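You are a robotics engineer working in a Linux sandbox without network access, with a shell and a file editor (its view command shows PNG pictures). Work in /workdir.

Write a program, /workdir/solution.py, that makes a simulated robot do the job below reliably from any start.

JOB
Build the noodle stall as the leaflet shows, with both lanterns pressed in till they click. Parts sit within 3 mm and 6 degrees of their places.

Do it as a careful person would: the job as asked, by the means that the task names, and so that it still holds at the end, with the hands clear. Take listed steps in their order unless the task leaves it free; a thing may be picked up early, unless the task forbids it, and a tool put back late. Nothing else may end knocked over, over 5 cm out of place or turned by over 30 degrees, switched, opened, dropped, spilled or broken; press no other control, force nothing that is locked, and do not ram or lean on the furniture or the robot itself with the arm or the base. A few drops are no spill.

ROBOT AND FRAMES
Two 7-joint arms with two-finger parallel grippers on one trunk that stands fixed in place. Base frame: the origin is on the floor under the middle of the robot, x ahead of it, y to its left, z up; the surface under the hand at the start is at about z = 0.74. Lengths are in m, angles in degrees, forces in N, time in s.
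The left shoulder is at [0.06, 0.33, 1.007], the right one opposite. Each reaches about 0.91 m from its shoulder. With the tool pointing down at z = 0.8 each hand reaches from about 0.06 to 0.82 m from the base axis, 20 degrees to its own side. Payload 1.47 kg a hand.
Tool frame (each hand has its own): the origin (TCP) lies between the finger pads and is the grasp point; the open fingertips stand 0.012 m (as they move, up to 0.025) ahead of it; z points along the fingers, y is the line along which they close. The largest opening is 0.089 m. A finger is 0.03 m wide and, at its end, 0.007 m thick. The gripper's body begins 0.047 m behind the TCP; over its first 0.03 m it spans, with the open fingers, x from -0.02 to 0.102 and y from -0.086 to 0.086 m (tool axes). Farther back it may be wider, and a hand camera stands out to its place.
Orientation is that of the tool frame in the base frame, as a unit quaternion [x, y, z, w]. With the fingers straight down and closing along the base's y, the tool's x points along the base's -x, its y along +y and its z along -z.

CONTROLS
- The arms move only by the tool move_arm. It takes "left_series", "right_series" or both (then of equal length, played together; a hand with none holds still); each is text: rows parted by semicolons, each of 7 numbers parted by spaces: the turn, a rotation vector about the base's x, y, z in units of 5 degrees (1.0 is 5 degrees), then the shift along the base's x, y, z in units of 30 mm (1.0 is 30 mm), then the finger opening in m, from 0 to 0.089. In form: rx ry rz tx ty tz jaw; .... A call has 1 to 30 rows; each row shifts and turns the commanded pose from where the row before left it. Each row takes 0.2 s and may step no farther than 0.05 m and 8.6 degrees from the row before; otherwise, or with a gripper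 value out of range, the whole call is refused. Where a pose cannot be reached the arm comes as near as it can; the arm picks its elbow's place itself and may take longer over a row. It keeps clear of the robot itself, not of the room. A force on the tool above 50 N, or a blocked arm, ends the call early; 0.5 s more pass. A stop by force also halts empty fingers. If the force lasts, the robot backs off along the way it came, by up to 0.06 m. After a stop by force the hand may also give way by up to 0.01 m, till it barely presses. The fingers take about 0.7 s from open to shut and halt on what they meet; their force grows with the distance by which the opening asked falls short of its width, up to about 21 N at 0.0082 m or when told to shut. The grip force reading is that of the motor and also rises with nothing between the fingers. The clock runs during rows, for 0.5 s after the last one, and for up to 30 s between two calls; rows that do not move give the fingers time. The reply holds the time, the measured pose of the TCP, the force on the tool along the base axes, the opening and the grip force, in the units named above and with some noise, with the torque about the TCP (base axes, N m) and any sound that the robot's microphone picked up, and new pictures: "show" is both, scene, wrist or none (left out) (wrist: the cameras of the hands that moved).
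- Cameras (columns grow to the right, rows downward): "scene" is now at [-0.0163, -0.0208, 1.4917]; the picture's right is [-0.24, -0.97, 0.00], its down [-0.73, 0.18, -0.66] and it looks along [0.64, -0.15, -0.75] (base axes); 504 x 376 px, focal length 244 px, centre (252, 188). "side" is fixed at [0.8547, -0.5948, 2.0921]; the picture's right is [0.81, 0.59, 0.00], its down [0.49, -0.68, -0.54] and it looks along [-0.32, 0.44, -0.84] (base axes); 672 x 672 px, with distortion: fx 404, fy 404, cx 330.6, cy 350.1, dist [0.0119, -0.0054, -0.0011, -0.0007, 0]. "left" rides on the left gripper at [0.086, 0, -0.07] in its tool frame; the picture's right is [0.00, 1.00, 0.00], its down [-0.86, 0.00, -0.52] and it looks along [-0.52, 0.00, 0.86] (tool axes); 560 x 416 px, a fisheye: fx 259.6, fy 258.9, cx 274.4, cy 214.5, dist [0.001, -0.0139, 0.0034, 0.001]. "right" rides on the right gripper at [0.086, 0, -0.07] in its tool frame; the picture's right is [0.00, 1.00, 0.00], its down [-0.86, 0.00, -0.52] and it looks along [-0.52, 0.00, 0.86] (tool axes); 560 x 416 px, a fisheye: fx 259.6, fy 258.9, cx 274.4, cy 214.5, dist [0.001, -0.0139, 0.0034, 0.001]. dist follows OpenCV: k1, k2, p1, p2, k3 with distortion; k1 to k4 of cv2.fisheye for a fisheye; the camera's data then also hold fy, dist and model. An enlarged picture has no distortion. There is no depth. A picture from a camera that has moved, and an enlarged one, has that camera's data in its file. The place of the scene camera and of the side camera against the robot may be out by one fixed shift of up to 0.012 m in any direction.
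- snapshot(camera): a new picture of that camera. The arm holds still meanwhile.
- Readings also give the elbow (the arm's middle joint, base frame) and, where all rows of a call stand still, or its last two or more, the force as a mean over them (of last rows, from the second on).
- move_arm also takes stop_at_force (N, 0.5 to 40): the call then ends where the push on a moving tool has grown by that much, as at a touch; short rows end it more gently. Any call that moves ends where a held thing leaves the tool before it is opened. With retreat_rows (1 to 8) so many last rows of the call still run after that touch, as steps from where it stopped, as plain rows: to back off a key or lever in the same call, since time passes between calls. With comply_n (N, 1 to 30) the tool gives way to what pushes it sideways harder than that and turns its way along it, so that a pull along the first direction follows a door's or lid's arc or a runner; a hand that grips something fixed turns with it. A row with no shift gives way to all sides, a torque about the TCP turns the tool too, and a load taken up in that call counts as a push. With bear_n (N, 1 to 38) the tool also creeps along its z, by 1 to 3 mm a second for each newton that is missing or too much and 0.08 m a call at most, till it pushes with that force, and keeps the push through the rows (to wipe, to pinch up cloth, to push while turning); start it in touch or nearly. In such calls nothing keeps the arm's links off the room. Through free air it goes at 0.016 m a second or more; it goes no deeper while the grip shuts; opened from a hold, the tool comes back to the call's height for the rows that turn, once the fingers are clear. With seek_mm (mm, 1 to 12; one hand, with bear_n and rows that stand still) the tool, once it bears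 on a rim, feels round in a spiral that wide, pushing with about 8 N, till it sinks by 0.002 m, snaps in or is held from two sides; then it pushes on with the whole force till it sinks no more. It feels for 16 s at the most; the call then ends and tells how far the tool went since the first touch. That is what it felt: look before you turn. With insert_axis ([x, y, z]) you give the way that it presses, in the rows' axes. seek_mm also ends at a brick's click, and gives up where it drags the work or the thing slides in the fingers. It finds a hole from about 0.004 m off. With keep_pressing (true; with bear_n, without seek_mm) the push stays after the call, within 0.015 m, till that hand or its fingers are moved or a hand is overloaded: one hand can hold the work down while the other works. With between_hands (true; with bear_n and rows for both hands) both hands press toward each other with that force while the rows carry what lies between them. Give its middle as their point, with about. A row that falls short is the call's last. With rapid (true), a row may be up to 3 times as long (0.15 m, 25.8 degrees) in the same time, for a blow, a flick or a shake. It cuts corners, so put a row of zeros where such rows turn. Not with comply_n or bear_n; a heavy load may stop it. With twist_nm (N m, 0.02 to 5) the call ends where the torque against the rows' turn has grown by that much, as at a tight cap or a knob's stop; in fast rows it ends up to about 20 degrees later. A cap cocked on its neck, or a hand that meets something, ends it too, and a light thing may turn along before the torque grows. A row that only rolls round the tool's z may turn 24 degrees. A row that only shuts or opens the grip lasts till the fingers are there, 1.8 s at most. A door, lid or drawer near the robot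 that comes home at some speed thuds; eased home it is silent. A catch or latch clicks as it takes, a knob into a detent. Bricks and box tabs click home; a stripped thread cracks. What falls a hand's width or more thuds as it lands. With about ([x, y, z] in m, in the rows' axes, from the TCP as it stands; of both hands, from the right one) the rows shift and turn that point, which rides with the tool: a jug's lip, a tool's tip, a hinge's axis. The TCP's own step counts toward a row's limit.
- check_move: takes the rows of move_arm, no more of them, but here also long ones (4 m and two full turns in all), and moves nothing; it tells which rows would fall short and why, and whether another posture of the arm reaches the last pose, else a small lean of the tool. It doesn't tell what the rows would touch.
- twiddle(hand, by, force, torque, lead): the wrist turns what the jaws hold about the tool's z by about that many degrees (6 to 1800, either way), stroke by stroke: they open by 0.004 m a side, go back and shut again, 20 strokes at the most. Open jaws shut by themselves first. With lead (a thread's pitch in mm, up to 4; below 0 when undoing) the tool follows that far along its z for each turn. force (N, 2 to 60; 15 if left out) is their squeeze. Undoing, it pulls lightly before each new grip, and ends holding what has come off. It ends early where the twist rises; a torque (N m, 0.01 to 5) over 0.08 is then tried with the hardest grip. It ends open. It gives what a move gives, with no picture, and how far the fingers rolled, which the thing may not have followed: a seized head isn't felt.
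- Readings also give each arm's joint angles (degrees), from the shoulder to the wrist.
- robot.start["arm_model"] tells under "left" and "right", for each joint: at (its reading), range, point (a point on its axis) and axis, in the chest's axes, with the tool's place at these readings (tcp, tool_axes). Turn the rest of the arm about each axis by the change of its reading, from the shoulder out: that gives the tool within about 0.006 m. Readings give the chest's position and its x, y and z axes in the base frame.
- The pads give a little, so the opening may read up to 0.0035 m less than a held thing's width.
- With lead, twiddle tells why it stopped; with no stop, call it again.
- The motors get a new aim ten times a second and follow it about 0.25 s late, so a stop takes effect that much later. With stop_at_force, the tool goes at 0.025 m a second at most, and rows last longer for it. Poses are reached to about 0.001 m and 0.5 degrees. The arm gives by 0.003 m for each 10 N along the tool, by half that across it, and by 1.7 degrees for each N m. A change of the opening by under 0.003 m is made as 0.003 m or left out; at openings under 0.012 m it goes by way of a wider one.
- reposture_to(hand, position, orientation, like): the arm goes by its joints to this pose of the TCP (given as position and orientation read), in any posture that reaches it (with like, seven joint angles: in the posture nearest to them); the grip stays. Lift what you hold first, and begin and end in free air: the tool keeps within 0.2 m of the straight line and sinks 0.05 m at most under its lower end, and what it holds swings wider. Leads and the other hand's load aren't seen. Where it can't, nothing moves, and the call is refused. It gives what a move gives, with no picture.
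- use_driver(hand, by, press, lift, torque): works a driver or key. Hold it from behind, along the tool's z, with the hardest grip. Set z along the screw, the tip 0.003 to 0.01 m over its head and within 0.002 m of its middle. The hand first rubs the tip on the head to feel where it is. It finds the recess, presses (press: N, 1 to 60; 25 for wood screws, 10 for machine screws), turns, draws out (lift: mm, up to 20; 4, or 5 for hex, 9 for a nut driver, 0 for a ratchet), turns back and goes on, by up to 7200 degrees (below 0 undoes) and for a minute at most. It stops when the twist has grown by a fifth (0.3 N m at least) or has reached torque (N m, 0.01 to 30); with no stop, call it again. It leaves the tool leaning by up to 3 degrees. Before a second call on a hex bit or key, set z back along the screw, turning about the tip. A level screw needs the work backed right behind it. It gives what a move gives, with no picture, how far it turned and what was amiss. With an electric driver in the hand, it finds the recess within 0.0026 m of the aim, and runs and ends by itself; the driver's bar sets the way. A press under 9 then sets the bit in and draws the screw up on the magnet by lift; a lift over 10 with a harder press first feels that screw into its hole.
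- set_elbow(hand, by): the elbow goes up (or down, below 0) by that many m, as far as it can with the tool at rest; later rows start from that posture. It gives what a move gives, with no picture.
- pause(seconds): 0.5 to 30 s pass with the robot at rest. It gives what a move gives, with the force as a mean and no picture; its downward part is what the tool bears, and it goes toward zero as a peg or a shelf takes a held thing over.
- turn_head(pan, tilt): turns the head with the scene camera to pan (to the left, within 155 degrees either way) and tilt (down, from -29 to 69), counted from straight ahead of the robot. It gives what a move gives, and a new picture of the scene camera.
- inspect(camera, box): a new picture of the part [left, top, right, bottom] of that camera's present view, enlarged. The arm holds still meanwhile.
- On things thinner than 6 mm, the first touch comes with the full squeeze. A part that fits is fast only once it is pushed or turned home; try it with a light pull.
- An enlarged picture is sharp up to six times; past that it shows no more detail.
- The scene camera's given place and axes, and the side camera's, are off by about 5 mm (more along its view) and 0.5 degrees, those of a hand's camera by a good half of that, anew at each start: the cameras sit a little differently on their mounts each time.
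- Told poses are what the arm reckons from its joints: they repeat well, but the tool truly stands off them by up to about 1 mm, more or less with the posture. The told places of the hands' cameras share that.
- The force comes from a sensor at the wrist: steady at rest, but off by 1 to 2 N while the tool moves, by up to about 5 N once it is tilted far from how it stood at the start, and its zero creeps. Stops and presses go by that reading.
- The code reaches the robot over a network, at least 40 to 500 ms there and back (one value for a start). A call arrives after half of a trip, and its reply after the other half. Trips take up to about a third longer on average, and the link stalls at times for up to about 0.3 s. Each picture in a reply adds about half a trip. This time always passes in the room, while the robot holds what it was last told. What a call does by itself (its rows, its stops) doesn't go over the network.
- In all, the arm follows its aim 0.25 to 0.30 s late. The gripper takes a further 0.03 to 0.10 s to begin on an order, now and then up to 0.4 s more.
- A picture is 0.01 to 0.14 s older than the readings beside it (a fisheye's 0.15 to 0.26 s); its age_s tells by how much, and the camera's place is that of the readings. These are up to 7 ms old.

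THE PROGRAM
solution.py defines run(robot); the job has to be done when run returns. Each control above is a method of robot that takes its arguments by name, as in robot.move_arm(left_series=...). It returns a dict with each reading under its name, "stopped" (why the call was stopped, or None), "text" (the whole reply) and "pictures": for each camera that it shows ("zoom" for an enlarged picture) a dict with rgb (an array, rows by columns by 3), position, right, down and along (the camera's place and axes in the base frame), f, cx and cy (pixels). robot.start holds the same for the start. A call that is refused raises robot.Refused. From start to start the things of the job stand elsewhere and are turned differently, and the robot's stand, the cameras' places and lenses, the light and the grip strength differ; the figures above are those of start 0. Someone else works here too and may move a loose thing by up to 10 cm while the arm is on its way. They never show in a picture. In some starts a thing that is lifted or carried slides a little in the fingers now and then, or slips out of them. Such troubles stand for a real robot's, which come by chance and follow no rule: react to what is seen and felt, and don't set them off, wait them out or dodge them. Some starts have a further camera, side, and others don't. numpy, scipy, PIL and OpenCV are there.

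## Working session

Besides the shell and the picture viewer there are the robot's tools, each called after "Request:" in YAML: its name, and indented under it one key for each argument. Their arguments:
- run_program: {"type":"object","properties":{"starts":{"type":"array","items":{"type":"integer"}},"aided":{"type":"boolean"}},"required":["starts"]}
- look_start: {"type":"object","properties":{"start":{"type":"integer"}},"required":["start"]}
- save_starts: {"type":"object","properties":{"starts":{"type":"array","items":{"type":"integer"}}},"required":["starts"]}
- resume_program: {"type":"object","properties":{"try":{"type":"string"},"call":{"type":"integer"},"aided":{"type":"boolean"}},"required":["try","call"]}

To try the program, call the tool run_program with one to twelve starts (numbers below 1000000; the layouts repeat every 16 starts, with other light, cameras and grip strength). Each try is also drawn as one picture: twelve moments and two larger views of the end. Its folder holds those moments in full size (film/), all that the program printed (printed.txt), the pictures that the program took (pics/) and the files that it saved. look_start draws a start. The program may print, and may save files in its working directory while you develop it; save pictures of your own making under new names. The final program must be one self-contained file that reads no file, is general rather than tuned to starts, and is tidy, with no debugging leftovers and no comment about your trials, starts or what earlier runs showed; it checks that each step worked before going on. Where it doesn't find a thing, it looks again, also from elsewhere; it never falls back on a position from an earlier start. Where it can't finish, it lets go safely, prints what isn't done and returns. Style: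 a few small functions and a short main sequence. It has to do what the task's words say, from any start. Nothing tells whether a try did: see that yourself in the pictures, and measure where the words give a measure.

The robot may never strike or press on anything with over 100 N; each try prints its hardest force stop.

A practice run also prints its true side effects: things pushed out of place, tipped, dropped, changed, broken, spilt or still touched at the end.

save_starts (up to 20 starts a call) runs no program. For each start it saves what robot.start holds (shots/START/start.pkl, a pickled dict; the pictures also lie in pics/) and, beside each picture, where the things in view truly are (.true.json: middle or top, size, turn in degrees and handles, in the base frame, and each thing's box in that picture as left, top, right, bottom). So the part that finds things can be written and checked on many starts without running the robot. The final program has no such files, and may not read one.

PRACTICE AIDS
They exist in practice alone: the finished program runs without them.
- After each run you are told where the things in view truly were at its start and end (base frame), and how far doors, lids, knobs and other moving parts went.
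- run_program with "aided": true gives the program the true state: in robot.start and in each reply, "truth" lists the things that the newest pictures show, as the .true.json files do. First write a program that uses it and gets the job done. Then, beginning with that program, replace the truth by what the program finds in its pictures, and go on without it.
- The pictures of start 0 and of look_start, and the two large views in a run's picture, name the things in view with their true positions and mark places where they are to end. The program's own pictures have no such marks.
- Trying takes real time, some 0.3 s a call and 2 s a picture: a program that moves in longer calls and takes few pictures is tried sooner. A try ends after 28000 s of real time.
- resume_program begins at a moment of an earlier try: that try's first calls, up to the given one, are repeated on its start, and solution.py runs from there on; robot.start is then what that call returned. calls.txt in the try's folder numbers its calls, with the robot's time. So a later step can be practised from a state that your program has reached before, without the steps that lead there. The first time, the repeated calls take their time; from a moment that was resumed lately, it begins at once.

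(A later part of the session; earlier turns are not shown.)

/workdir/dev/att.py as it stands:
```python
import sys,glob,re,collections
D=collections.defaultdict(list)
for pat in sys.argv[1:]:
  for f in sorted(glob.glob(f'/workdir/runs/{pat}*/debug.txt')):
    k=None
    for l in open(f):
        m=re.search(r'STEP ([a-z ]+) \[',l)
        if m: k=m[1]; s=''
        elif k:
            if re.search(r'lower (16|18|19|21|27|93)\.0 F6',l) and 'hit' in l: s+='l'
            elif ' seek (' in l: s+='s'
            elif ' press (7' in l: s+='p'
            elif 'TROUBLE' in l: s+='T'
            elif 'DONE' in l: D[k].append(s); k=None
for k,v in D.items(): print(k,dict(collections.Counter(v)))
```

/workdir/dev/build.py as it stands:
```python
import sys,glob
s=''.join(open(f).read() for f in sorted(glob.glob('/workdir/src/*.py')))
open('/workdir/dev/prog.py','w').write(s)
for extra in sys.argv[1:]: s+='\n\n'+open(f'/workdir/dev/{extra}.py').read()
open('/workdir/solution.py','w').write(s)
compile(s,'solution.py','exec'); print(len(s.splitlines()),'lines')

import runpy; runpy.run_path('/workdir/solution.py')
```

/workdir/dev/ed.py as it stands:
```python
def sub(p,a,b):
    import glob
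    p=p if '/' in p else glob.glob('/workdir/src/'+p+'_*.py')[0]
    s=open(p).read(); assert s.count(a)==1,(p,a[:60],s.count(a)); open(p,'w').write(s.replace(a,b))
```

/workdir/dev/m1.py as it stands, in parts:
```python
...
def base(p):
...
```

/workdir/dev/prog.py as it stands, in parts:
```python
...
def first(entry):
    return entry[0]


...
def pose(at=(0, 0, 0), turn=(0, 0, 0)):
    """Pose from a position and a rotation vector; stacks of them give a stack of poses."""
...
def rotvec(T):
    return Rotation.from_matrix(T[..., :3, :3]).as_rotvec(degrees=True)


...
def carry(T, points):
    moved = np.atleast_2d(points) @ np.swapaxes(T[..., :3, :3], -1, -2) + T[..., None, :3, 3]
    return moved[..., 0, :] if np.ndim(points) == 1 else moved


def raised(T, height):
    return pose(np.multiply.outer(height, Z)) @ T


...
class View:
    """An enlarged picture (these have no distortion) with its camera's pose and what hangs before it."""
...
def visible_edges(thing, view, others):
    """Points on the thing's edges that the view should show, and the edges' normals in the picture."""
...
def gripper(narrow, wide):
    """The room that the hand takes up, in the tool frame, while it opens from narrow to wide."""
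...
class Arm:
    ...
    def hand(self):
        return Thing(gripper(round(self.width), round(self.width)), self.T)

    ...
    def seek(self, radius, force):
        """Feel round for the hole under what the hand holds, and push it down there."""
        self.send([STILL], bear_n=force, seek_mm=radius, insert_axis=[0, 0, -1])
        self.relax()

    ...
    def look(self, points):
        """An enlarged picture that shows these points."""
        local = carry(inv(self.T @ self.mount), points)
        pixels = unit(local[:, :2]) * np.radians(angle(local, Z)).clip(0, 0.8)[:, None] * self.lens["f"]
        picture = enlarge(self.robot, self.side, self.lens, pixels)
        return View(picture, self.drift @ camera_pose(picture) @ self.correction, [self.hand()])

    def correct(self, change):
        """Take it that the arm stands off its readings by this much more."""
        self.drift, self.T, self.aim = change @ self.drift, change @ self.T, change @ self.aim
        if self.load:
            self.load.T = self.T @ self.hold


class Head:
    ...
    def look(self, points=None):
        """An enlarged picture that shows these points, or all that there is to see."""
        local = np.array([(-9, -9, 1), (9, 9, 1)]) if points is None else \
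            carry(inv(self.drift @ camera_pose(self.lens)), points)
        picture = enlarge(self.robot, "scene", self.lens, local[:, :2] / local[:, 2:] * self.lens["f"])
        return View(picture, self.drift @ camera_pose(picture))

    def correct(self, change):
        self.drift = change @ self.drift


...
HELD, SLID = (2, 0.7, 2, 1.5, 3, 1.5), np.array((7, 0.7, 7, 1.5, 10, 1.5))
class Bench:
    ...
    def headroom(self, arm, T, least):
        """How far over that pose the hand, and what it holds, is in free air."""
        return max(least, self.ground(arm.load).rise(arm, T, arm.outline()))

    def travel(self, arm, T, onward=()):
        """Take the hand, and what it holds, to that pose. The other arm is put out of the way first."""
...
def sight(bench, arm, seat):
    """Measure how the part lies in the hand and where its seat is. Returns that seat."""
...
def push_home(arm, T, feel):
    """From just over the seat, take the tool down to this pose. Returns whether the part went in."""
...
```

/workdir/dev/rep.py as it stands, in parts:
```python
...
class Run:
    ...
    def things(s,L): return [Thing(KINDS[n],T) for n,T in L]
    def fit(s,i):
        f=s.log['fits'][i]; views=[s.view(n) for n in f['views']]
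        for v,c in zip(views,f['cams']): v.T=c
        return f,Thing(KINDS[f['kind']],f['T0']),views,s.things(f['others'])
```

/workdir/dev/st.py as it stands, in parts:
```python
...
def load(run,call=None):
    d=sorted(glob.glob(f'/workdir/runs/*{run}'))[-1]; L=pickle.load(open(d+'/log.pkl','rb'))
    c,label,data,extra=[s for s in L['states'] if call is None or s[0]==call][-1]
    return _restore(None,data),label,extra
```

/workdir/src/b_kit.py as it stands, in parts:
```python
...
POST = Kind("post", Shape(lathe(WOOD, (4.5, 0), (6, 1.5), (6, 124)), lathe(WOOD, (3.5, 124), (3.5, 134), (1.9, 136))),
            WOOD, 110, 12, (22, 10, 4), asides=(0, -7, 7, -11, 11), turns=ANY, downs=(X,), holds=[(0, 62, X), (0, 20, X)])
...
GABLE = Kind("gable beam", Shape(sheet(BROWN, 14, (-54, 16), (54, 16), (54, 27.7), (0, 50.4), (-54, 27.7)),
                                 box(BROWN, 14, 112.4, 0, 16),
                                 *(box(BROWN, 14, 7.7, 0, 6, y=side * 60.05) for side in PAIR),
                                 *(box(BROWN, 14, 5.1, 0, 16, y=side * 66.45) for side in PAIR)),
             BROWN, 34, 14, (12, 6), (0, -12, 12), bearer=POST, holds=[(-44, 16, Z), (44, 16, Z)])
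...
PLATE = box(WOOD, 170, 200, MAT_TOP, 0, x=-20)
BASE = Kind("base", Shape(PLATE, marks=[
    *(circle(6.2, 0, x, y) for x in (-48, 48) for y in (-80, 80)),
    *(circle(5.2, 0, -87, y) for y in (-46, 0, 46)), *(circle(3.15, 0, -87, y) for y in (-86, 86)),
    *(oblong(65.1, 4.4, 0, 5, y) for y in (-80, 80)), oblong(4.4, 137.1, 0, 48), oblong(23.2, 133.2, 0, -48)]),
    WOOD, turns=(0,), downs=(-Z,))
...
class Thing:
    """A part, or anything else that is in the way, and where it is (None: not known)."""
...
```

```bash
cd /workdir/runs; sed -n '/STEP roof/,$p' 026_start25/debug.txt | grep -v "fit#.* base" | cut -c1-150; cd ../dev; cat end.py
```

```text
[1325|850] STEP roof [  0.   0. 133.] tilt 0.0 yaw -0.0
[1332|853]   fit#458 roof [297] 0.90 moved [ 3.2  0.8 -0.7] [-0.3  1.3  0.6]
[1344|860]     shut right 14.0 [ 23.1 234.9  40.1] tilt 9.3 yaw -91.2 roll 130 f [-0.3  0.3 -0.8]
[1357|864]       joints right [  0.  28.  38.  81. -24.  84. -49.]
[1357|868]   fit#463 roof [298, 299, 300, 301] 0.59 moved [-0.4 -0.8  0.2] [ 0.2  0.  -0.1]
[1357|868]   fit#464 roof [298, 299, 300, 301] 0.59 moved [-0. -0. -0.] [ 0.  0. -0.]
[1357|868]   fit#465 roof [300, 301] 0.93 moved [-0.8  1.5  2.2] [-0.5  0.2 -0. ]
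[1357|868]   fit#466 roof [298, 299, 300, 301] 0.60 moved [ 0.4 -2.2 -1.4] [ 0.5 -0.5 -0.1]
[1357|868]   fit#467 roof [300, 301] 0.93 moved [-0.8  1.5  2.2] [-0.5  0.2 -0. ]
[1357|868]   fit#468 roof [298, 299, 300, 301] 0.60 moved [ 0.5 -2.2 -1.4] [ 0.6 -0.5 -0.1]
[1357|868]   fit#469 gable beam [298, 299, 300, 301] 0.71 moved [-0.3 -0.5  0.1] [-0.3 -0.2 -0.3]
[1357|868]   fit#470 gable beam [298, 299, 300, 301] 0.78 moved [-0.6  0.1  0.3] [-0.1  0.4  0.3]
[1357|868]   sight foot [-2.47 -1.2  32.06] rot [ 0.53  0.5  -0.22] | seat [0.98 0.26 0.48]
[1373|873]     lower 27.0 F6: went 25.5 hit False f [-1.  -0.2  3.3] [  0.9   1.1 131.3] tilt 0.5 yaw -0.4
[1373|877]   fit#474 roof [302, 303, 304, 305] 0.67 moved [ 0.2 -0.1  1.9] [-0.6 -0.6  0.3]
[1373|877]   fit#476 roof [304, 305] 0.90 moved [-0.2  1.6  2.1] [-0.6  0.1  0.2]
[1373|877]   fit#477 roof [302, 303, 304, 305] 0.70 moved [ 0.4 -1.  -0.1] [ 0.  -0.8  0.2]
[1373|877]   fit#478 roof [304, 305] 0.90 moved [-0.2  1.6  2.1] [-0.6  0.1  0.2]
[1373|877]   fit#479 roof [302, 303, 304, 305] 0.68 moved [ 0.4 -1.7 -0.1] [ 0.1 -0.8  0.1]
[1373|877]   fit#480 gable beam [302, 303, 304, 305] 0.83 moved [ 0.2  1.  -0.1] [-0.  -0.1  0.3]
[1373|877]   sight foot [ 0.58  0.03 -0.19] rot [-0.02 -0.66  0.05] | seat [0.92 0.9  0.47]
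[1383|885]   DONE roof foot [1.24 0.48 0.46] rot [-0.07 -0.82 -0.24]
[1383|885] STEP sign [  0.    0.  173.3] tilt 0.0 yaw -0.0
[1392|889]   fit#486 sign [310] 0.90 moved [ 0.9 -0.8 -1.3] [ 0.   0.2 -0.2]
[1392|889]   fit#487 sign [310] 0.91 moved [-0.  -0.3 -0.5] [-0.2 -0.   0. ]
[1404|896]     shut right 4.0 [-210.2  298.3   25.3] tilt 0.1 yaw 89.8 roll -15 f [ 1.4  0.5 -0.6]
[1413|899]       joints right [  0.  18.  28.  89.  -8.  75. -61.]
[1413|903]   fit#491 sign [311, 312, 313, 314] 0.83 moved [-0.5  2.9  3.8] [ 0.3  0.  -0.3]
[1413|903]   fit#493 roof [311, 312, 313, 314] 0.78 moved [-0.   1.4  0. ] [ 0.2 -0.1  0.1]
[1413|903]   sight foot [-1.94  0.84 26.64] rot [ 0.58  0.13 -0.16] | seat [0.62 1.9  0.48]
[1425|908]     lower 18.0 F6: went 13.6 hit False f [-1.5  0.1  3.5] [  1.7   3.4 174.4] tilt 0.3 yaw -0.1
[1425|912]   fit#497 sign [315, 316, 317, 318] 0.69 moved [-0.1 -0.2 -0.6] [ 1.  -0.1 -0. ]
[1425|912]   fit#498 sign [315, 316, 317, 318] 0.70 moved [-0.  -0.2 -0.3] [1.3 0.  0. ]
[1425|912]   fit#500 sign [315, 316, 317, 318] 0.69 moved [-0.3 -0.5 -0.6] [ 1.7 -0.5 -0.9]
[1425|912]   fit#502 sign [315, 316, 317, 318] 0.69 moved [-0.3 -0.5 -0.6] [ 1.7 -0.5 -0.9]
[1425|912]   fit#503 roof [315, 316, 317, 318] 0.73 moved [ 1.4  0.5 -0. ] [-0.   0.2  0.4]
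[1425|912]   sight foot [-0.3   1.98 -0.21] rot [ 2.58 -0.14 -0.4 ] | seat [1.99 2.36 0.46]
[1434|920]   fit#507 sign [319, 320, 321, 322] 0.76 moved [-0.7 -0.5  0.8] [-0.1 -0.1 -0.1]
[1434|920]   DONE sign foot [1.05 3.78 1.08] rot [ 2.52 -0.23 -0.2 ]
[1450|925] end 1883s real
# end.py RUN...: the last close views of each run
from rep import *
ims=[]
for d in [d for a in sys.argv[1:] for d in sorted(glob.glob(f'/workdir/runs/*{a}*'))]:
    name=d.split('/')[-1]; r=Run(name); f=[f for f in r.log['fits'] if f['kind']=='sign']
    ns=f[-1]['views'] if f else sorted(r.v)[-3:]
    for n in ns[-2:]:
        im=(255*(r.view(n).rgb/255)**0.7).astype(np.uint8); cv2.putText(im,name,(4,14),0,.5,(255,0,255)); ims.append(im)
sheet(ims,4,sc=0.7)
```

```bash
cd /workdir/dev; cat > t47.py <<'E'
from rep import *
import os
for name in sys.argv[1:]:
    r=Run(name); F=r.log['fits']; done=set(); out=[]
    for i,f in enumerate(F):
        if f['kind'] in ('gable beam','curtain','roof','sign') and len(f['views'])>2 and f['a'] and (f['kind'],) not in done:
            done.add((f['kind'],))
            ties=[g['r'] for g in F[:i] if g['kind']=='base'][-3:]
            f,t,views,others=r.fit(i); B=[o for o in others if o.kind is BASE][0].T; res=[]
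            for vs in (views[:2],views[2:]):
                u=Thing(t.kind,f['T']); fit(u,vs,others,HELD,*f['a']); s=fit(u,vs,others,HELD,*f['a']); res.append((s,u))
            d=inv(B)[:3,:3]@(res[1][1].hub-res[0][1].hub)
            print(name,f['kind'][:7].ljust(7),np.array(ties),f'{res[0][0]:.2f} {res[1][0]:.2f} far-own',d.round(1),rotvec(res[1][1].T@inv(res[0][1].T)).round(1),flush=True)
E
(python3 t47.py 026_start24 026_start25 026_start26 026_start27 > o1.txt 2>&1 &); python3 t47.py 031_start44 031_start45 031_start46 031_start47 > o2.txt 2>&1; sleep 5; cat o1.txt o2.txt
```

```text
026_start24 gable b [0.82 0.95 0.9 ] 0.89 0.84 far-own [ 1.4 -0.4  1.9] [-0.4 -0.  -0.4]
026_start24 curtain [0.82 0.97 0.93] 0.86 0.93 far-own [-2.1  0.5 -3.9] [-0.8 -1.2  0.2]
026_start24 roof    [0.84 0.93 0.93] 0.86 0.88 far-own [-1.3  0.7  1.6] [ 0.3 -0.1  0. ]
026_start24 sign    [0.   0.9  0.95] 0.85 0.86 far-own [-0.6  0.6  0.8] [-1.9  0.5  0.3]
026_start25 gable b [0.8  0.94 0.95] 0.83 0.92 far-own [ 1.2 -0.4  1.5] [-0.3  0.2 -0.6]
026_start25 curtain [0.82 0.95 0.91] 0.78 0.97 far-own [-0.7 -1.3 -2.5] [-0.6 -2.  -0. ]
026_start25 roof    [0.71 0.95 0.97] 0.85 0.93 far-own [-0.4  2.5  2.4] [-0.5  0.1  0.1]
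026_start25 sign    [0.   0.9  0.97] 0.78 0.91 far-own [0.3 0.9 0.5] [-2.   0.9  0.8]
026_start26 gable b [0.91 0.97 0.8 ] 0.88 0.91 far-own [ 0.7 -1.   0.1] [ 0.2  0.3 -0.8]
026_start26 curtain [0.89 0.98 0.91] 0.96 0.95 far-own [0.8 0.  0.1] [0.1 0.7 0.1]
026_start26 roof    [0.   0.96 0.81] 0.98 0.78 far-own [-0.3  0.3  1.8] [0.9 0.5 0.7]
026_start26 sign    [0.   0.96 0.86] 0.82 0.82 far-own [1.7 0.7 0.7] [-1.5 -0.9  0.2]
026_start27 gable b [0.71 0.98 0.8 ] 0.85 0.87 far-own [ 0.8 -0.9  1.1] [-0.7 -0.  -0.2]
026_start27 curtain [0.87 0.98 0.78] 0.79 0.93 far-own [-0.1  0.5 -3.8] [-0.6  2.2  0. ]
026_start27 roof    [1.   0.96 0.81] 0.89 0.91 far-own [-0.5  0.1  1.2] [0.2 0.2 0. ]
026_start27 sign    [0.   0.96 0.81] 0.78 0.93 far-own [ 0.2 -0.2  1.1] [-0.2  1.1  0.4]
031_start44 gable b [0.92 0.96 0.94] 0.87 0.88 far-own [ 1.2 -1.1  0.6] [-1.   0.1 -0.1]
031_start44 curtain [0.88 0.96 0.94] 0.82 0.95 far-own [ 1.  -1.5 -2.3] [-0.7 -0.1  0.2]
031_start44 roof    [0.   0.93 0.96] 0.98 0.90 far-own [0.4 0.1 0.5] [-0.   0.3 -0.1]
031_start44 sign    [0.   0.94 0.97] 0.83 0.91 far-own [0.6 1.9 3.9] [-2.1  0.3  0.1]
031_start45 gable b [0.89 0.96 0.9 ] 0.82 0.88 far-own [ 1.1 -0.8  0.1] [-1.6  0.  -0.5]
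031_start45 curtain [0.85 0.95 0.93] 0.89 0.91 far-own [ 1.  -1.4 -2.3] [-0.8  0.5  0.1]
031_start45 roof    [0.   0.92 0.97] 0.98 0.94 far-own [ 0.9 -0.5  0.9] [-0.   0.3 -0.1]
031_start45 sign    [0.   0.93 0.97] 0.84 0.82 far-own [1.5 1.  3. ] [ 0.1 -0.   0.2]
031_start46 gable b [0.98 0.98 0.92] 0.83 0.92 far-own [ 0.5 -0.1  0.8] [-1.1  0.3 -0.3]
031_start46 curtain [0.87 0.93 0.86] 0.92 0.90 far-own [ 1.5  1.6 -2.7] [0.1 0.8 0. ]
031_start46 roof    [0.   0.92 0.95] 0.98 0.88 far-own [0.  0.8 0.7] [-0.1  0.2  0. ]
031_start46 sign    [0.   0.99 0.97] 0.65 0.87 far-own [-1.3  0.6 -0.1] [-0.2  0.1 -1.7]
031_start47 gable b [0.98 0.94 0.93] 0.83 0.91 far-own [1.  0.  0.9] [-1.2  0.4 -0.1]
031_start47 curtain [0.84 0.94 0.9 ] 0.92 0.96 far-own [-0.4  0.7 -3.5] [-1.7 -0.   0.2]
031_start47 roof    [0.84 0.92 0.96] 0.86 0.87 far-own [ 0.4  0.7 -1.2] [-0.2  0.1 -0.2]
031_start47 sign    [0.   0.92 0.98] 0.87 0.88 far-own [0.2 0.5 0.7] [-0.1  0.3  0.1]
```

```bash
cd /workdir/dev; cat > t48.py <<'E'
from rep import *
for name in sys.argv[1:]:
    r=Run(name); F=r.log['fits']; out=[]
    for i,f in enumerate(F):
        if f['kind']=='base' and tuple(f['spread'])==(2,2,1.5,0.1,0.1,0.3):
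            nxt=[g['kind'] for g in F[i:] if g['kind']!='base'][0]
            cams=f['cams']; v=r.v[f['views'][0]]
            p=dict(v['picture'],rgb=np.zeros((416,560,3) if 0 else np.array(Image.open(r.files[f['views'][0]])).shape,np.uint8)); w=v['width'][0]
            view=View(p,cams[0],[Thing(gripper(w,w),v['tool'])]); t=Thing(BASE,f['T0'])
            pts,_=visible_edges(t,view,r.things(f['others'])); L=len(pts)*4*norm(view.T[:3,3]-t.hub)/view.f
            ext=np.sqrt(np.linalg.eigvalsh(np.cov(pts[:,:2].T))).round() if len(pts)>3 else 0
            out.append((nxt,len(f['views']),L,ext,f['r'],norm((f['T']-f['T0'])[:3,3])))
    for k in dict.fromkeys(o[0] for o in out):
        own=[o for o in out if o[0]==k and o[1]==2]; far=[o for o in out if o[0]==k and o[1]==1]
        m=min(own,key=lambda o:o[2])
        print(name,k[:7].ljust(7),'own',' '.join(f'{o[2]:.0f}' for o in own[:4]),m[3],'| far min',f'{min(o[2] for o in far):.0f}','moved',f'{max(o[5] for o in own):.1f}')
E
python3 t48.py 026_start25 031_start47 | cut -c1-120
```

```text
026_start25 counter own 1328 1157 1349 [52. 69.] | far min 1510 moved 0.8
026_start25 stool   own 860 811 437 839 [37. 68.] | far min 1137 moved 0.9
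026_start25 menu wa own 1086 1196 1177 1025 [54. 72.] | far min 1478 moved 0.7
026_start25 window  own 1514 1062 754 1331 [22. 58.] | far min 1245 moved 0.8
026_start25 post    own 983 737 614 849 [53. 57.] | far min 1134 moved 1.2
026_start25 counter own 501 511 592 [61. 71.] | far min 1044 moved 0.7
026_start25 pot     own 559 699 684 [47. 81.] | far min 1080 moved 1.0
026_start25 lantern own 1116 1213 453 477 [26. 41.] | far min 542 moved 1.6
026_start25 gable b own 934 910 1046 1036 [48. 64.] | far min 1059 moved 0.6
026_start25 curtain own 690 677 650 687 [61. 77.] | far min 852 moved 0.5
026_start25 roof    own 490 497 475 [ 6. 53.] | far min 831 moved 1.0
026_start25 sign    own 0 0 0 0 | far min 827 moved 0.0
031_start47 counter own 1340 1180 1357 [51. 70.] | far min 1541 moved 0.3
031_start47 stool   own 1008 674 1052 1263 [41. 74.] | far min 1057 moved 0.9
031_start47 menu wa own 1373 1281 1387 [48. 77.] | far min 1549 moved 0.5
031_start47 window  own 1503 1046 742 1349 [21. 61.] | far min 1288 moved 2.4
031_start47 post    own 466 438 394 451 [31. 57.] | far min 1202 moved 2.4
031_start47 counter own 513 505 606 [54. 66.] | far min 1035 moved 0.6
031_start47 pot     own 569 523 620 [38. 63.] | far min 1001 moved 0.5
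031_start47 lantern own 1154 1174 1136 887 [38. 63.] | far min 795 moved 0.5
031_start47 gable b own 846 932 1035 1007 [51. 59.] | far min 1015 moved 0.5
031_start47 curtain own 608 574 573 610 [64. 72.] | far min 808 moved 0.4
031_start47 roof    own 487 482 394 [ 1. 56.] | far min 817 moved 1.0
031_start47 sign    own 0 0 0 0 | far min 812 moved 0.0
```

```bash
cd /workdir/dev; python3 - <<'E'
from ed import sub
sub('f','''        whole, result = np.r_[carry(self.base.T, PLATE.corners), points], []
        for eye in (*sorted(self.arms, key=lambda other: other is not arm), self.head):
            views = [eye.look(whole)] + ([eye.look(points)] if eye is arm else [])
            for view in views:
                view.screens = [arm.hand()]
            seen = Thing(BASE, self.base.T)
            if fit(seen, views, self.things(self.base), (2, 2, 1.5, 0.1, 0.1, 0.3)) > 0.55:
                change = self.base.T @ inv(seen.T)
                eye.correct(change)
                for view in views:
                    view.T = change @ view.T
            elif eye is not arm:
                continue
            result += views
        return result
''','''        whole, result = np.r_[carry(self.base.T, PLATE.corners), points], []
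        for eye in (*sorted(self.arms, key=lambda other: other is not arm), self.head):
            views = [eye.look(whole)] + ([eye.look(points)] if eye is arm else [])
            for view in views:
                view.screens = [arm.hand()]
            if self.tie(eye, views) or eye is arm:
                result += views
        return result

    def tie(self, eye, views):
        """Correct a camera's pose by the base, if its pictures show enough of that. Returns whether they do."""
        seen, others = Thing(BASE, self.base.T), self.things(self.base)
        shown = carry(inv(seen.T), visible_edges(seen, views[0], others)[0])[:, :2]
        if not len(shown) or np.ptp(shown, axis=0).min() < 50 or fit(seen, views, others, TIED) < 0.55:
            return False
        change = self.base.T @ inv(seen.T)
        eye.correct(change)
        for view in views:
            view.T = change @ view.T
        return True
''')
sub('f','''# How far a pose may be off, in shifts and turns: of a part that fell, one just spotted, one seen from afar, one that
# stands in a known place, and (along the tool's axes) one that is held and one that slid in the fingers.
TUMBLED, SPOTTED = (7, 7, 7, 10, 10, 7), (3, 3, 3, 4, 4, 5)
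RESTING, STEADY = (4, 4, 1.5, 2, 2, 5), (1, 1, 0.7, 0.7, 0.7, 1)
HELD, SLID = (2, 0.7, 2, 1.5, 3, 1.5), np.array((7, 0.7, 7, 1.5, 10, 1.5))
''','''# How far a pose may be off, in shifts and turns.
TUMBLED = (7, 7, 7, 10, 10, 7)                  # a part that fell
SPOTTED = (3, 3, 3, 4, 4, 5)                    # one that was just found by its colour
RESTING = (4, 4, 1.5, 2, 2, 5)                  # one that was seen from afar
STEADY = (1, 1, 0.7, 0.7, 0.7, 1)               # one that stands in a known place
HELD = (2, 0.7, 2, 1.5, 3, 1.5)                 # one in the hand, along the tool's axes
SLID = np.array((7, 0.7, 7, 1.5, 10, 1.5))      # one that slid in the fingers
TIED = (2, 2, 1.5, 0.1, 0.1, 0.3)               # the base, since a camera last saw it
''')
sub('g','def push_home(arm, T, feel):','def push_home(arm, T):')
sub('g','''    if feel and kind.bearer is not POST and height() > kind.sink - 2.5:
        arm.seek(3 if kind.bearer is None else 5, 6)
''','''    if not kind.bearer and height() > kind.sink - 2.5:
        arm.seek(3, 6)
''')
sub('g','''    """Put the held part into its seat."""
    part, kind, sink = arm.load, arm.load.kind, arm.load.kind.sink
    T = seat @ inv(arm.hold)
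    bench.travel(arm, raised(T, bench.headroom(arm, T, sink + 15)), [T])
    for attempt in range(6):
        T = sight(bench, arm, seat) @ inv(arm.hold)
        height = arm.aim[2, 3] - T[2, 3]
''','''    """Put the held part into its seat. A card goes in by the corner under the hand's camera first."""
    part, kind, sink = arm.load, arm.load.kind, arm.load.kind.sink
    T, lead = seat @ inv(arm.hold), -kind.lead * np.sign(arm.hold[0, 1]) * X
    bench.travel(arm, raised(T, bench.headroom(arm, T, sink + 15)), [T])
    for aside in (0, 0, -0.6, 0.6, -1.2, 1.2, -0.3, 0.3):
        T = sight(bench, arm, seat) @ pose(aside * X, lead) @ inv(arm.hold)
        height = arm.aim[2, 3] - T[2, 3]
''')
sub('g','''            T = sight(bench, arm, seat) @ inv(arm.hold)
        if push_home(arm, T, attempt % 2 or not kind.bearer) and (kind''','''            T = sight(bench, arm, seat) @ pose(aside * X, lead) @ inv(arm.hold)
        if push_home(arm, T) and (kind''')
sub('b','''    twin      whether only the bevels at its foot tell it from itself upside down
''','''    twin      whether only the bevels at its foot tell it from itself upside down
    lead      how far it is tilted about x as it goes in
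    play      how far to the side of its seat it may seem to be when it is in
''')
sub('b','''tips=(), bearer=None, holds=(), twin=False):''','''tips=(), bearer=None, holds=(), twin=False, lead=0, play=4):''')
sub('b','''self.sink, self.bearer, self.twin = sink, bearer, twin''','''self.sink, self.bearer, self.twin, self.lead, self.play = sink, bearer, twin, lead, play''')
sub('b','''downs=(-Z,), bearer=GABLE)''','''downs=(-Z,), bearer=GABLE, play=2.5)''')
sub('b','''turns=(0,), downs=(X,), twin=True,
''','''turns=(0,), downs=(X,), twin=True, lead=1.2,
''')
sub('b','''(0, -22, 22), downs=(X,), twin=True,
''','''(0, -22, 22), downs=(X,), twin=True, lead=2.4,
''')
sub('b','''(0, 10, Y)], twin=True)''','''(0, 10, Y)], twin=True, lead=2)''')
sub('b','return norm(shift[:2]) < 4 and','return norm(shift[:2]) < self.kind.play and')
E
python3 build.py debug; cat resume.py; grep -n "STEP sign\|STEP menu\|STEP roof" ../runs/031_start46/debug.txt; python3 - <<'E'
import pickle
L=pickle.load(open('/workdir/runs/031_start46/log.pkl','rb')); print([(s[0],s[1]) for s in L['states']][-8:])
E
```

```text
1904 lines
# usage: resume.py RUN CALL [script]: builds solution.py to go on from the state marked at that call
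import sys,glob,pickle,base64,subprocess
d=sorted(glob.glob(f'/workdir/runs/*{sys.argv[1]}'))[-1]; L=pickle.load(open(d+'/log.pkl','rb'))
c,label,data,extra=[s for s in L['states'] if s[0]==int(sys.argv[2])][-1]
body=open(f'/workdir/dev/{sys.argv[3]}.py').read() if len(sys.argv)>3 else '''
def _go(b, label, extra):
    if label == 'insert':
        part = b.busy.load; goal = min((b.base.T @ g for k, g in STEPS if k is part.kind), key=lambda g: norm(g[:3, 3] - extra[0][:3, 3])); insert(b, b.busy, Thing(part.kind, extra[0]).aligned(goal)); let_go(b, b.busy); part.goal = goal
    build(b)
'''
open('/workdir/dev/_r.py','w').write(body+f"\ndef _resumed(robot):\n    _go(_restore(robot, base64.b64decode({base64.b64encode(data)!r})), {label!r}, pickle.loads(base64.b64decode({base64.b64encode(pickle.dumps(extra))!r})))\n")
subprocess.run(['python3','/workdir/dev/build.py','debug','_r'],check=True); print(d.split('/')[-1],c,label)
71:[468|246] STEP menu wall [ 48.   0. -12.] tilt 0.0 yaw -0.0
301:[1406|791] STEP roof [ -0.  -0. 133.] tilt 0.0 yaw -0.0
318:[1457|823] STEP sign [ -0.    0.  173.3] tilt 0.0 yaw -0.0
[(765, 'insert'), (791, 'step'), (800, 'insert'), (823, 'step'), (835, 'insert'), (931, 'mishap'), (949, 'insert'), (974, 'mishap')]
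```

Request:
run_program:
  starts: [48,49,50,51]

```text
start 48: the program ran to its end; ended at 2308 s after 1375 calls; force stops 0; side effects: stall gable0 on the floor; picture: runs/032_start48/film.png
truly, at the start (base frame, m): stall post middle [0.73, -0.322, 0.817], turned -90.0 degrees; stall post middle [0.73, -0.382, 0.817], turned -90.0 degrees; stall post middle [0.73, -0.442, 0.817], turned -90.0 degrees; stall post middle [0.73, -0.502, 0.817], turned -90.0 degrees; peg stool middle [0.672, -0.404, 0.77], turned -91.0 degrees; peg stool middle [0.778, -0.344, 0.761], turned -42.0 degrees; peg stool middle [0.553, -0.587, 0.761], turned -111.0 degrees; menu wall middle [0.56, 0.143, 0.803], turned -90.0 degrees; window wall middle [0.512, 0.193, 0.788], turned -90.0 degrees; window wall middle [0.512, 0.093, 0.788], turned -90.0 degrees; counter block middle [0.541, -0.13, 0.775], turned 89.0 degrees; counter plank middle [0.465, -0.152, 0.762], turned -90.0 degrees; noodle pot middle [0.417, -0.136, 0.755], turned 30.0 degrees; gable beam middle [0.596, -0.364, 0.774], turned 151.0 degrees; gable beam middle [0.448, -0.363, 0.774], turned -26.0 degrees; shop curtain middle [0.512, -0.427, 0.77], turned -90.0 degrees
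truly, at the end (base frame, m): stall post middle [0.636, -0.285, 0.767], turned -35.0 degrees; stall post middle [0.806, -0.083, 0.787], turned -86.0 degrees; stall post middle [0.724, -0.237, 0.823], turned -60.0 degrees; stall post middle [0.628, -0.006, 0.764], turned 15.0 degrees; peg stool middle [0.589, -0.11, 0.776], turned -75.0 degrees; peg stool middle [0.589, -0.202, 0.776], turned -174.0 degrees; peg stool middle [0.589, -0.157, 0.776], turned -69.0 degrees; menu wall middle [0.722, -0.157, 0.809], turned -90.0 degrees; window wall middle [0.682, -0.077, 0.794], turned 180.0 degrees; window wall middle [0.68, -0.237, 0.794], turned 180.0 degrees; counter block middle [0.629, -0.157, 0.781], turned 90.0 degrees; counter plank middle [0.628, -0.156, 0.81], turned -90.0 degrees; noodle pot middle [0.629, -0.156, 0.822], turned -28.0 degrees; gable beam middle [0.481, 0.091, 0.007], turned 167.0 degrees; gable beam middle [0.455, -0.363, 0.774], turned -26.0 degrees; shop curtain middle [0.512, -0.427, 0.77], turned -90.0 degrees
Trying again: the left arm did not get through.
Trying again: the gable beam does not go in.
Trying again: the gable beam does not go in.
ABORTED

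start 49: the program ran to its end; ended at 1519 s after 872 calls; force stops 0; side effects: none; picture: runs/032_start49/film.png
truly, at the start (base frame, m): stall post middle [0.63, -0.222, 0.817], turned -90.0 degrees; stall post middle [0.63, -0.282, 0.817], turned -90.0 degrees; stall post middle [0.63, -0.342, 0.817], turned -90.0 degrees; stall post middle [0.63, -0.402, 0.817], turned -90.0 degrees; peg stool middle [0.826, -0.313, 0.761], turned -141.0 degrees; peg stool middle [0.672, -0.193, 0.761], turned -130.0 degrees; peg stool middle [0.457, -0.401, 0.77], turned -97.0 degrees; menu wall middle [0.46, 0.243, 0.803], turned -90.0 degrees; window wall middle [0.412, 0.293, 0.788], turned -90.0 degrees; window wall middle [0.412, 0.193, 0.788], turned -90.0 degrees; counter block middle [0.407, -0.11, 0.775], turned -89.0 degrees; counter plank middle [0.365, -0.052, 0.762], turned -90.0 degrees; noodle pot middle [0.337, -0.343, 0.764], turned -61.0 degrees; gable beam middle [0.503, -0.274, 0.774], turned -175.0 degrees; gable beam middle [0.465, -0.282, 0.774], turned 0.0 degrees; shop curtain middle [0.412, -0.327, 0.77], turned -90.0 degrees
truly, at the end (base frame, m): stall post middle [0.527, 0.024, 0.823], turned -61.0 degrees; stall post middle [0.623, 0.024, 0.823], turned -61.0 degrees; stall post middle [0.527, -0.136, 0.823], turned -61.0 degrees; stall post middle [0.624, -0.136, 0.823], turned -61.0 degrees; peg stool middle [0.488, -0.103, 0.776], turned 17.0 degrees; peg stool middle [0.488, -0.01, 0.776], turned -15.0 degrees; peg stool middle [0.489, -0.056, 0.776], turned -51.0 degrees; menu wall middle [0.621, -0.057, 0.809], turned -90.0 degrees; window wall middle [0.58, 0.024, 0.794], turned 180.0 degrees; window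 wall middle [0.58, -0.136, 0.794], turned -180.0 degrees; counter block middle [0.528, -0.056, 0.781], turned -90.0 degrees; counter plank middle [0.527, -0.056, 0.81], turned -90.0 degrees; noodle pot middle [0.527, -0.056, 0.822], turned -12.0 degrees; gable beam middle [0.503, -0.274, 0.774], turned -175.0 degrees; gable beam middle [0.465, -0.282, 0.774], turned 0.0 degrees; shop curtain middle [0.412, -0.327, 0.77], turned -90.0 degrees
Trying again: there is no free way for the right arm.
Trying again: the fingers missed the lantern.
Trying again: the lantern does not stay in its place.
Trying again: the lantern does not stay in its place.
Trying again: the lantern does not stay in its place.
Trying again: the lantern does not stay in its place.
Trying again: the lantern does not stay in its place.
ABORTED

start 50: the program ran to its end; ended at 1463 s after 726 calls; force stops 0; side effects: stall lantern0 on the floor; picture: runs/032_start50/film.png
truly, at the start (base frame, m): stall post middle [0.68, -0.172, 0.817], turned -90.0 degrees; stall post middle [0.68, -0.232, 0.817], turned -90.0 degrees; stall post middle [0.68, -0.292, 0.817], turned -90.0 degrees; stall post middle [0.68, -0.352, 0.817], turned -90.0 degrees; peg stool middle [0.736, -0.25, 0.749], turned 74.0 degrees; peg stool middle [0.807, -0.282, 0.761], turned -1.0 degrees; peg stool middle [0.652, -0.402, 0.77], turned 108.0 degrees; menu wall middle [0.51, 0.293, 0.803], turned -90.0 degrees; window wall middle [0.462, 0.343, 0.788], turned -90.0 degrees; window wall middle [0.462, 0.243, 0.788], turned -90.0 degrees; counter block middle [0.52, 0.123, 0.775], turned -175.0 degrees; counter plank middle [0.415, -0.002, 0.762], turned -90.0 degrees; noodle pot middle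 [0.422, -0.208, 0.764], turned 81.0 degrees; gable beam middle [0.565, -0.232, 0.774], turned 0.0 degrees; gable beam middle [0.515, -0.194, 0.774], turned 16.0 degrees; shop curtain middle [0.462, -0.277, 0.77], turned -90.0 degrees
truly, at the end (base frame, m): stall post middle [0.577, -0.087, 0.823], turned -73.0 degrees; stall post middle [0.673, -0.087, 0.823], turned -75.0 degrees; stall post middle [0.577, 0.073, 0.823], turned -57.0 degrees; stall post middle [0.673, 0.073, 0.823], turned -74.0 degrees; peg stool middle [0.538, -0.053, 0.776], turned 132.0 degrees; peg stool middle [0.538, 0.039, 0.776], turned -20.0 degrees; peg stool middle [0.538, -0.007, 0.776], turned 103.0 degrees; menu wall middle [0.675, -0.006, 0.809], turned -90.0 degrees; window wall middle [0.63, 0.073, 0.794], turned -180.0 degrees; window wall middle [0.63, -0.087, 0.794], turned -180.0 degrees; counter block middle [0.578, -0.007, 0.781], turned 90.0 degrees; counter plank middle [0.577, -0.006, 0.81], turned -90.0 degrees; noodle pot middle [0.578, -0.007, 0.822], turned 103.0 degrees; gable beam middle [0.565, -0.232, 0.774], turned 0.0 degrees; gable beam middle [0.515, -0.194, 0.774], turned 16.0 degrees; shop curtain middle [0.462, -0.277, 0.77], turned -90.0 degrees
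DEADEND the lantern is not to be seen
Stopping: the lantern is not to be seen.
Not put in: lantern, gable beam, gable beam, curtain, roof, sign.

start 51: the program ran to its end; ended at 1311 s after 868 calls; force stops 0; side effects: none; picture: runs/032_start51/film.png
truly, at the start (base frame, m): stall post middle [0.58, -0.222, 0.817], turned -90.0 degrees; stall post middle [0.58, -0.282, 0.817], turned -90.0 degrees; stall post middle [0.58, -0.342, 0.817], turned -90.0 degrees; stall post middle [0.58, -0.402, 0.817], turned -90.0 degrees; peg stool middle [0.521, -0.301, 0.77], turned -50.0 degrees; peg stool middle [0.633, -0.327, 0.761], turned 75.0 degrees; peg stool middle [0.413, -0.498, 0.749], turned 172.0 degrees; menu wall middle [0.41, 0.243, 0.803], turned -90.0 degrees; window wall middle [0.362, 0.293, 0.788], turned -90.0 degrees; window wall middle [0.362, 0.193, 0.788], turned -90.0 degrees; counter block middle [0.374, -0.052, 0.775], turned -90.0 degrees; counter plank middle [0.315, -0.052, 0.762], turned -90.0 degrees; noodle pot middle [0.299, -0.392, 0.764], turned -163.0 degrees; gable beam middle [0.465, -0.282, 0.774], turned 0.0 degrees; gable beam middle [0.32, -0.277, 0.774], turned -5.0 degrees; shop curtain middle [0.362, -0.327, 0.77], turned -90.0 degrees
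truly, at the end (base frame, m): stall post middle [0.477, 0.024, 0.823], turned -59.0 degrees; stall post middle [0.573, 0.023, 0.823], turned -59.0 degrees; stall post middle [0.477, -0.136, 0.823], turned -57.0 degrees; stall post middle [0.573, -0.137, 0.823], turned -61.0 degrees; peg stool middle [0.438, -0.01, 0.776], turned -55.0 degrees; peg stool middle [0.437, -0.057, 0.776], turned 103.0 degrees; peg stool middle [0.437, -0.102, 0.776], turned -95.0 degrees; menu wall middle [0.573, -0.057, 0.809], turned -90.0 degrees; window wall middle [0.53, 0.023, 0.794], turned 180.0 degrees; window wall middle [0.53, -0.136, 0.794], turned 180.0 degrees; counter block middle [0.477, -0.056, 0.781], turned -90.0 degrees; counter plank middle [0.477, -0.057, 0.81], turned -90.0 degrees; noodle pot middle [0.477, -0.056, 0.822], turned -83.0 degrees; gable beam middle [0.525, 0.024, 0.904], turned -90.0 degrees; gable beam middle [0.525, -0.137, 0.904], turned 90.0 degrees; shop curtain middle [0.466, -0.059, 0.876], turned -90.0 degrees
Trying again: the lantern slipped out of the fingers.
The stall is built.
```

```bash
cd /workdir/runs; python3 ../dev/att.py 032; grep "find#[45] " 032_start49/debug.txt; sed -n '/STEP lantern/,$p' 032_start49/debug.txt | grep -v "fit#.* base" | cut -c1-170 | head -70
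```

```text
counter block {'l': 4}
stool {'l': 10, 'lp': 1, 'll': 1}
menu wall {'l': 3, 'lps': 1}
window wall {'lp': 5, 'l': 3}
post {'l': 16}
counter plank {'lplplpl': 1, 'l': 3}
pot {'l': 3, 'll': 1}
lantern {'l': 2, 'lps': 2, 'Tl': 1}
gable beam {'l': 2}
curtain {'l': 1}
roof {'l': 1}
sign {'l': 1}
[169|77]   find#4 lantern 20 [ -45.1 -408.6  -17.2] tilt 88.5 yaw 26.7
[169|77]   find#5 lantern 20 [-120.3 -371.6  -15.9] tilt 81.0 yaw 46.3
[918|572] STEP lantern [-87.  86. -12.] tilt 0.0 yaw 0.0
[918|572]   plan lantern [ -45.1 -408.6  -17.2] tilt 88.5 yaw 26.7 cost 9.6 final True 3s
[918|573]   REFUSED check_move -59.23213 is not a number from -50 to 50
[918|573]       no reach REFUSED -59.23213 is not a number from -50 to 50
[918|574]   REFUSED check_move -59.23213 is not a number from -50 to 50
[918|575]   REFUSED check_move -59.23213 is not a number from -50 to 50
[918|576]   REFUSED check_move -59.23213 is not a number from -50 to 50
[918|577]   REFUSED check_move -59.23213 is not a number from -50 to 50
[918|578]   REFUSED check_move -59.23213 is not a number from -50 to 50
[918|579]   REFUSED check_move -59.23213 is not a number from -50 to 50
[918|580]   REFUSED check_move -59.23213 is not a number from -50 to 50
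[918|581]   REFUSED check_move -59.23213 is not a number from -50 to 50
[918|582]   REFUSED check_move -59.23213 is not a number from -50 to 50
[918|583]   REFUSED check_move -59.23213 is not a number from -50 to 50
[918|584]   REFUSED check_move -59.23213 is not a number from -50 to 50
[918|585]   REFUSED check_move -59.23213 is not a number from -50 to 50
[918|586]   REFUSED check_move -59.23213 is not a number from -50 to 50
[918|587]   REFUSED check_move -59.23213 is not a number from -50 to 50
[918|588]   REFUSED check_move -59.23213 is not a number from -50 to 50
[936|592]   REFUSED check_move -59.23213 is not a number from -50 to 50
[936|592]       no reach REFUSED -59.23213 is not a number from -50 to 50
[936|593]   REFUSED check_move -59.23213 is not a number from -50 to 50
[936|594]   REFUSED check_move -59.23213 is not a number from -50 to 50
[936|595]   REFUSED check_move -59.23213 is not a number from -50 to 50
[936|596]   REFUSED check_move -59.23213 is not a number from -50 to 50
[936|597]   REFUSED check_move -59.23213 is not a number from -50 to 50
[936|598]   REFUSED check_move -59.23213 is not a number from -50 to 50
[936|599]   REFUSED check_move -59.23213 is not a number from -50 to 50
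[936|600]   REFUSED check_move -59.23213 is not a number from -50 to 50
[936|601]   REFUSED check_move -59.23213 is not a number from -50 to 50
[936|602]   REFUSED check_move -59.23213 is not a number from -50 to 50
[936|603]   REFUSED check_move -59.23213 is not a number from -50 to 50
[936|604]   REFUSED check_move -59.23213 is not a number from -50 to 50
[936|605]   REFUSED check_move -59.23213 is not a number from -50 to 50
[936|606]   REFUSED check_move -59.23213 is not a number from -50 to 50
[936|607]   REFUSED check_move -59.23213 is not a number from -50 to 50
[936|607]   TROUBLE there is no free way for the right arm
[943|609]   plan lantern [ -45.1 -408.6  -17.2] tilt 88.5 yaw 26.7 cost 11.7 final False 10s
[959|612]   fit#281 lantern [222] 0.36 moved [ 0.2  0.1 -0.6] [-0.2 -0.2  0.9]
[959|612]   fit#282 lantern [222] 0.38 moved [ 0.2 -0.2 -0.4] [-0.1 -0.   0.3]
[959|612]   fit#283 lantern [222] 0.58 moved [4.6 2.3 1. ] [-0.3 -1.5 -1.7]
[959|612]   fit#284 lantern [222] 0.60 moved [ 0. -0.  0.] [ 0. -0. -0.]
[967|617]     shut right 21.7 [  -0.8 -457.3    6.3] tilt 7.6 yaw -53.2 roll 24 f [-0.6  0.3 -0.1]
[980|621]       off by [ 0.63 -1.17  1.29] [25.1, 25.9, 31.5, 115.2, -21.8, 44.2, -72.5]
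[980|621]       joints right [ 25.  26.  32. 115. -22.  44. -72.]
[982|623]     lower 17.4 F6: went 17.4 hit False f [-0.8  0.5  0. ] [-160.9  110.6   -7.6] tilt 81.5 yaw -176.8
[985|624]     lower 12.0 F4: went 7.1 hit True f [-1.   0.4  0.3] [-161.5  111.4  -14.7] tilt 81.5 yaw -176.8
[996|631]   find#15 lantern 223 [-155.9  112.8  -15.4] tilt 81.4 yaw -175.4
[1005|634]   fit#285 lantern [224] 0.57 moved [-0.7  0.3  0.9] [ 0.1  0.3 -1.6]
[1005|634]   fit#286 lantern [224] 0.55 moved [ 0.  -0.   0.2] [0.2 0.2 0. ]
[1005|634]   fit#287 lantern [224] 0.56 moved [-0.6  0.2  1.4] [ 1.   1.  -1.5]
[1005|634]   fit#288 lantern [224] 0.56 moved [ 0.  -0.   0.1] [0.1 0.1 0. ]
[1014|639]     shut right 20.5 [-210.9  151.6   17.6] tilt 31.0 yaw -36.1 roll 136 f [-1.1  0.8  0.7]
[1014|639]   TROUBLE the fingers missed the lantern
[1021|644]   find#16 lantern 225 [-156.5  113.   -13.1] tilt 83.0 yaw -167.0
[1021|644]   plan lantern [-156.5  113.   -13.1] tilt 83.0 yaw -167.0 cost 9.7 final True 7s
[1035|649]   fit#289 lantern [226] 0.44 moved [ 1.  -0.  -0.5] [ 0.3  0.5 -1.2]
[1035|649]   fit#290 lantern [226] 0.41 moved [ 1.1 -0.5 -0.1] [ 0.4  0.3 -0.4]
[1035|649]   fit#291 lantern [226] 0.38 moved [ 2.6  0.1 -1.3] [-0.4  0.8 -2.5]
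[1035|649]   fit#292 lantern [226] 0.38 moved [-0.  -0.4  0.3] [0.3 0.3 0.5]
[1041|652]   find#17 lantern 227 [-156.   112.7  -14.6] tilt 82.4 yaw -169.3
[1041|652]   plan lantern [-156.   112.7  -14.6] tilt 82.4 yaw -169.3 cost 9.4 final True 8s
[1048|655]   fit#293 lantern [228] 0.42 moved [ 0.8 -0.2  0. ] [ 0.1  0.4 -1. ]
[1048|655]   fit#294 lantern [228] 0.41 moved [0.4 0.5 0. ] [-0.   0.1 -0.8]
[1048|655]   fit#295 lantern [228] 0.40 moved [ 1.4 -0.3 -0.1] [-0.1  0.7 -1.4]
[1048|655]   fit#296 lantern [228] 0.39 moved [-0.  0.  0.] [-0.1  0.1  0. ]
[1054|657]       off by [2.24 0.79 0.04] [3.8, 2.7, 46.2, 119.3, 7.6, 49.9, -44.5]
[1054|658]   find#18 lantern 229 [-156.   112.2  -14.3] tilt 83.2 yaw -165.8
[1054|658]   plan lantern [-156.   112.2  -14.3] tilt 83.2 yaw -165.8 cost 9.4 final True 7s
[1062|661]   fit#297 lantern [230] 0.38 moved [ 1.5 -0.1  0.7] [ 0.9  1.  -1.2]
```

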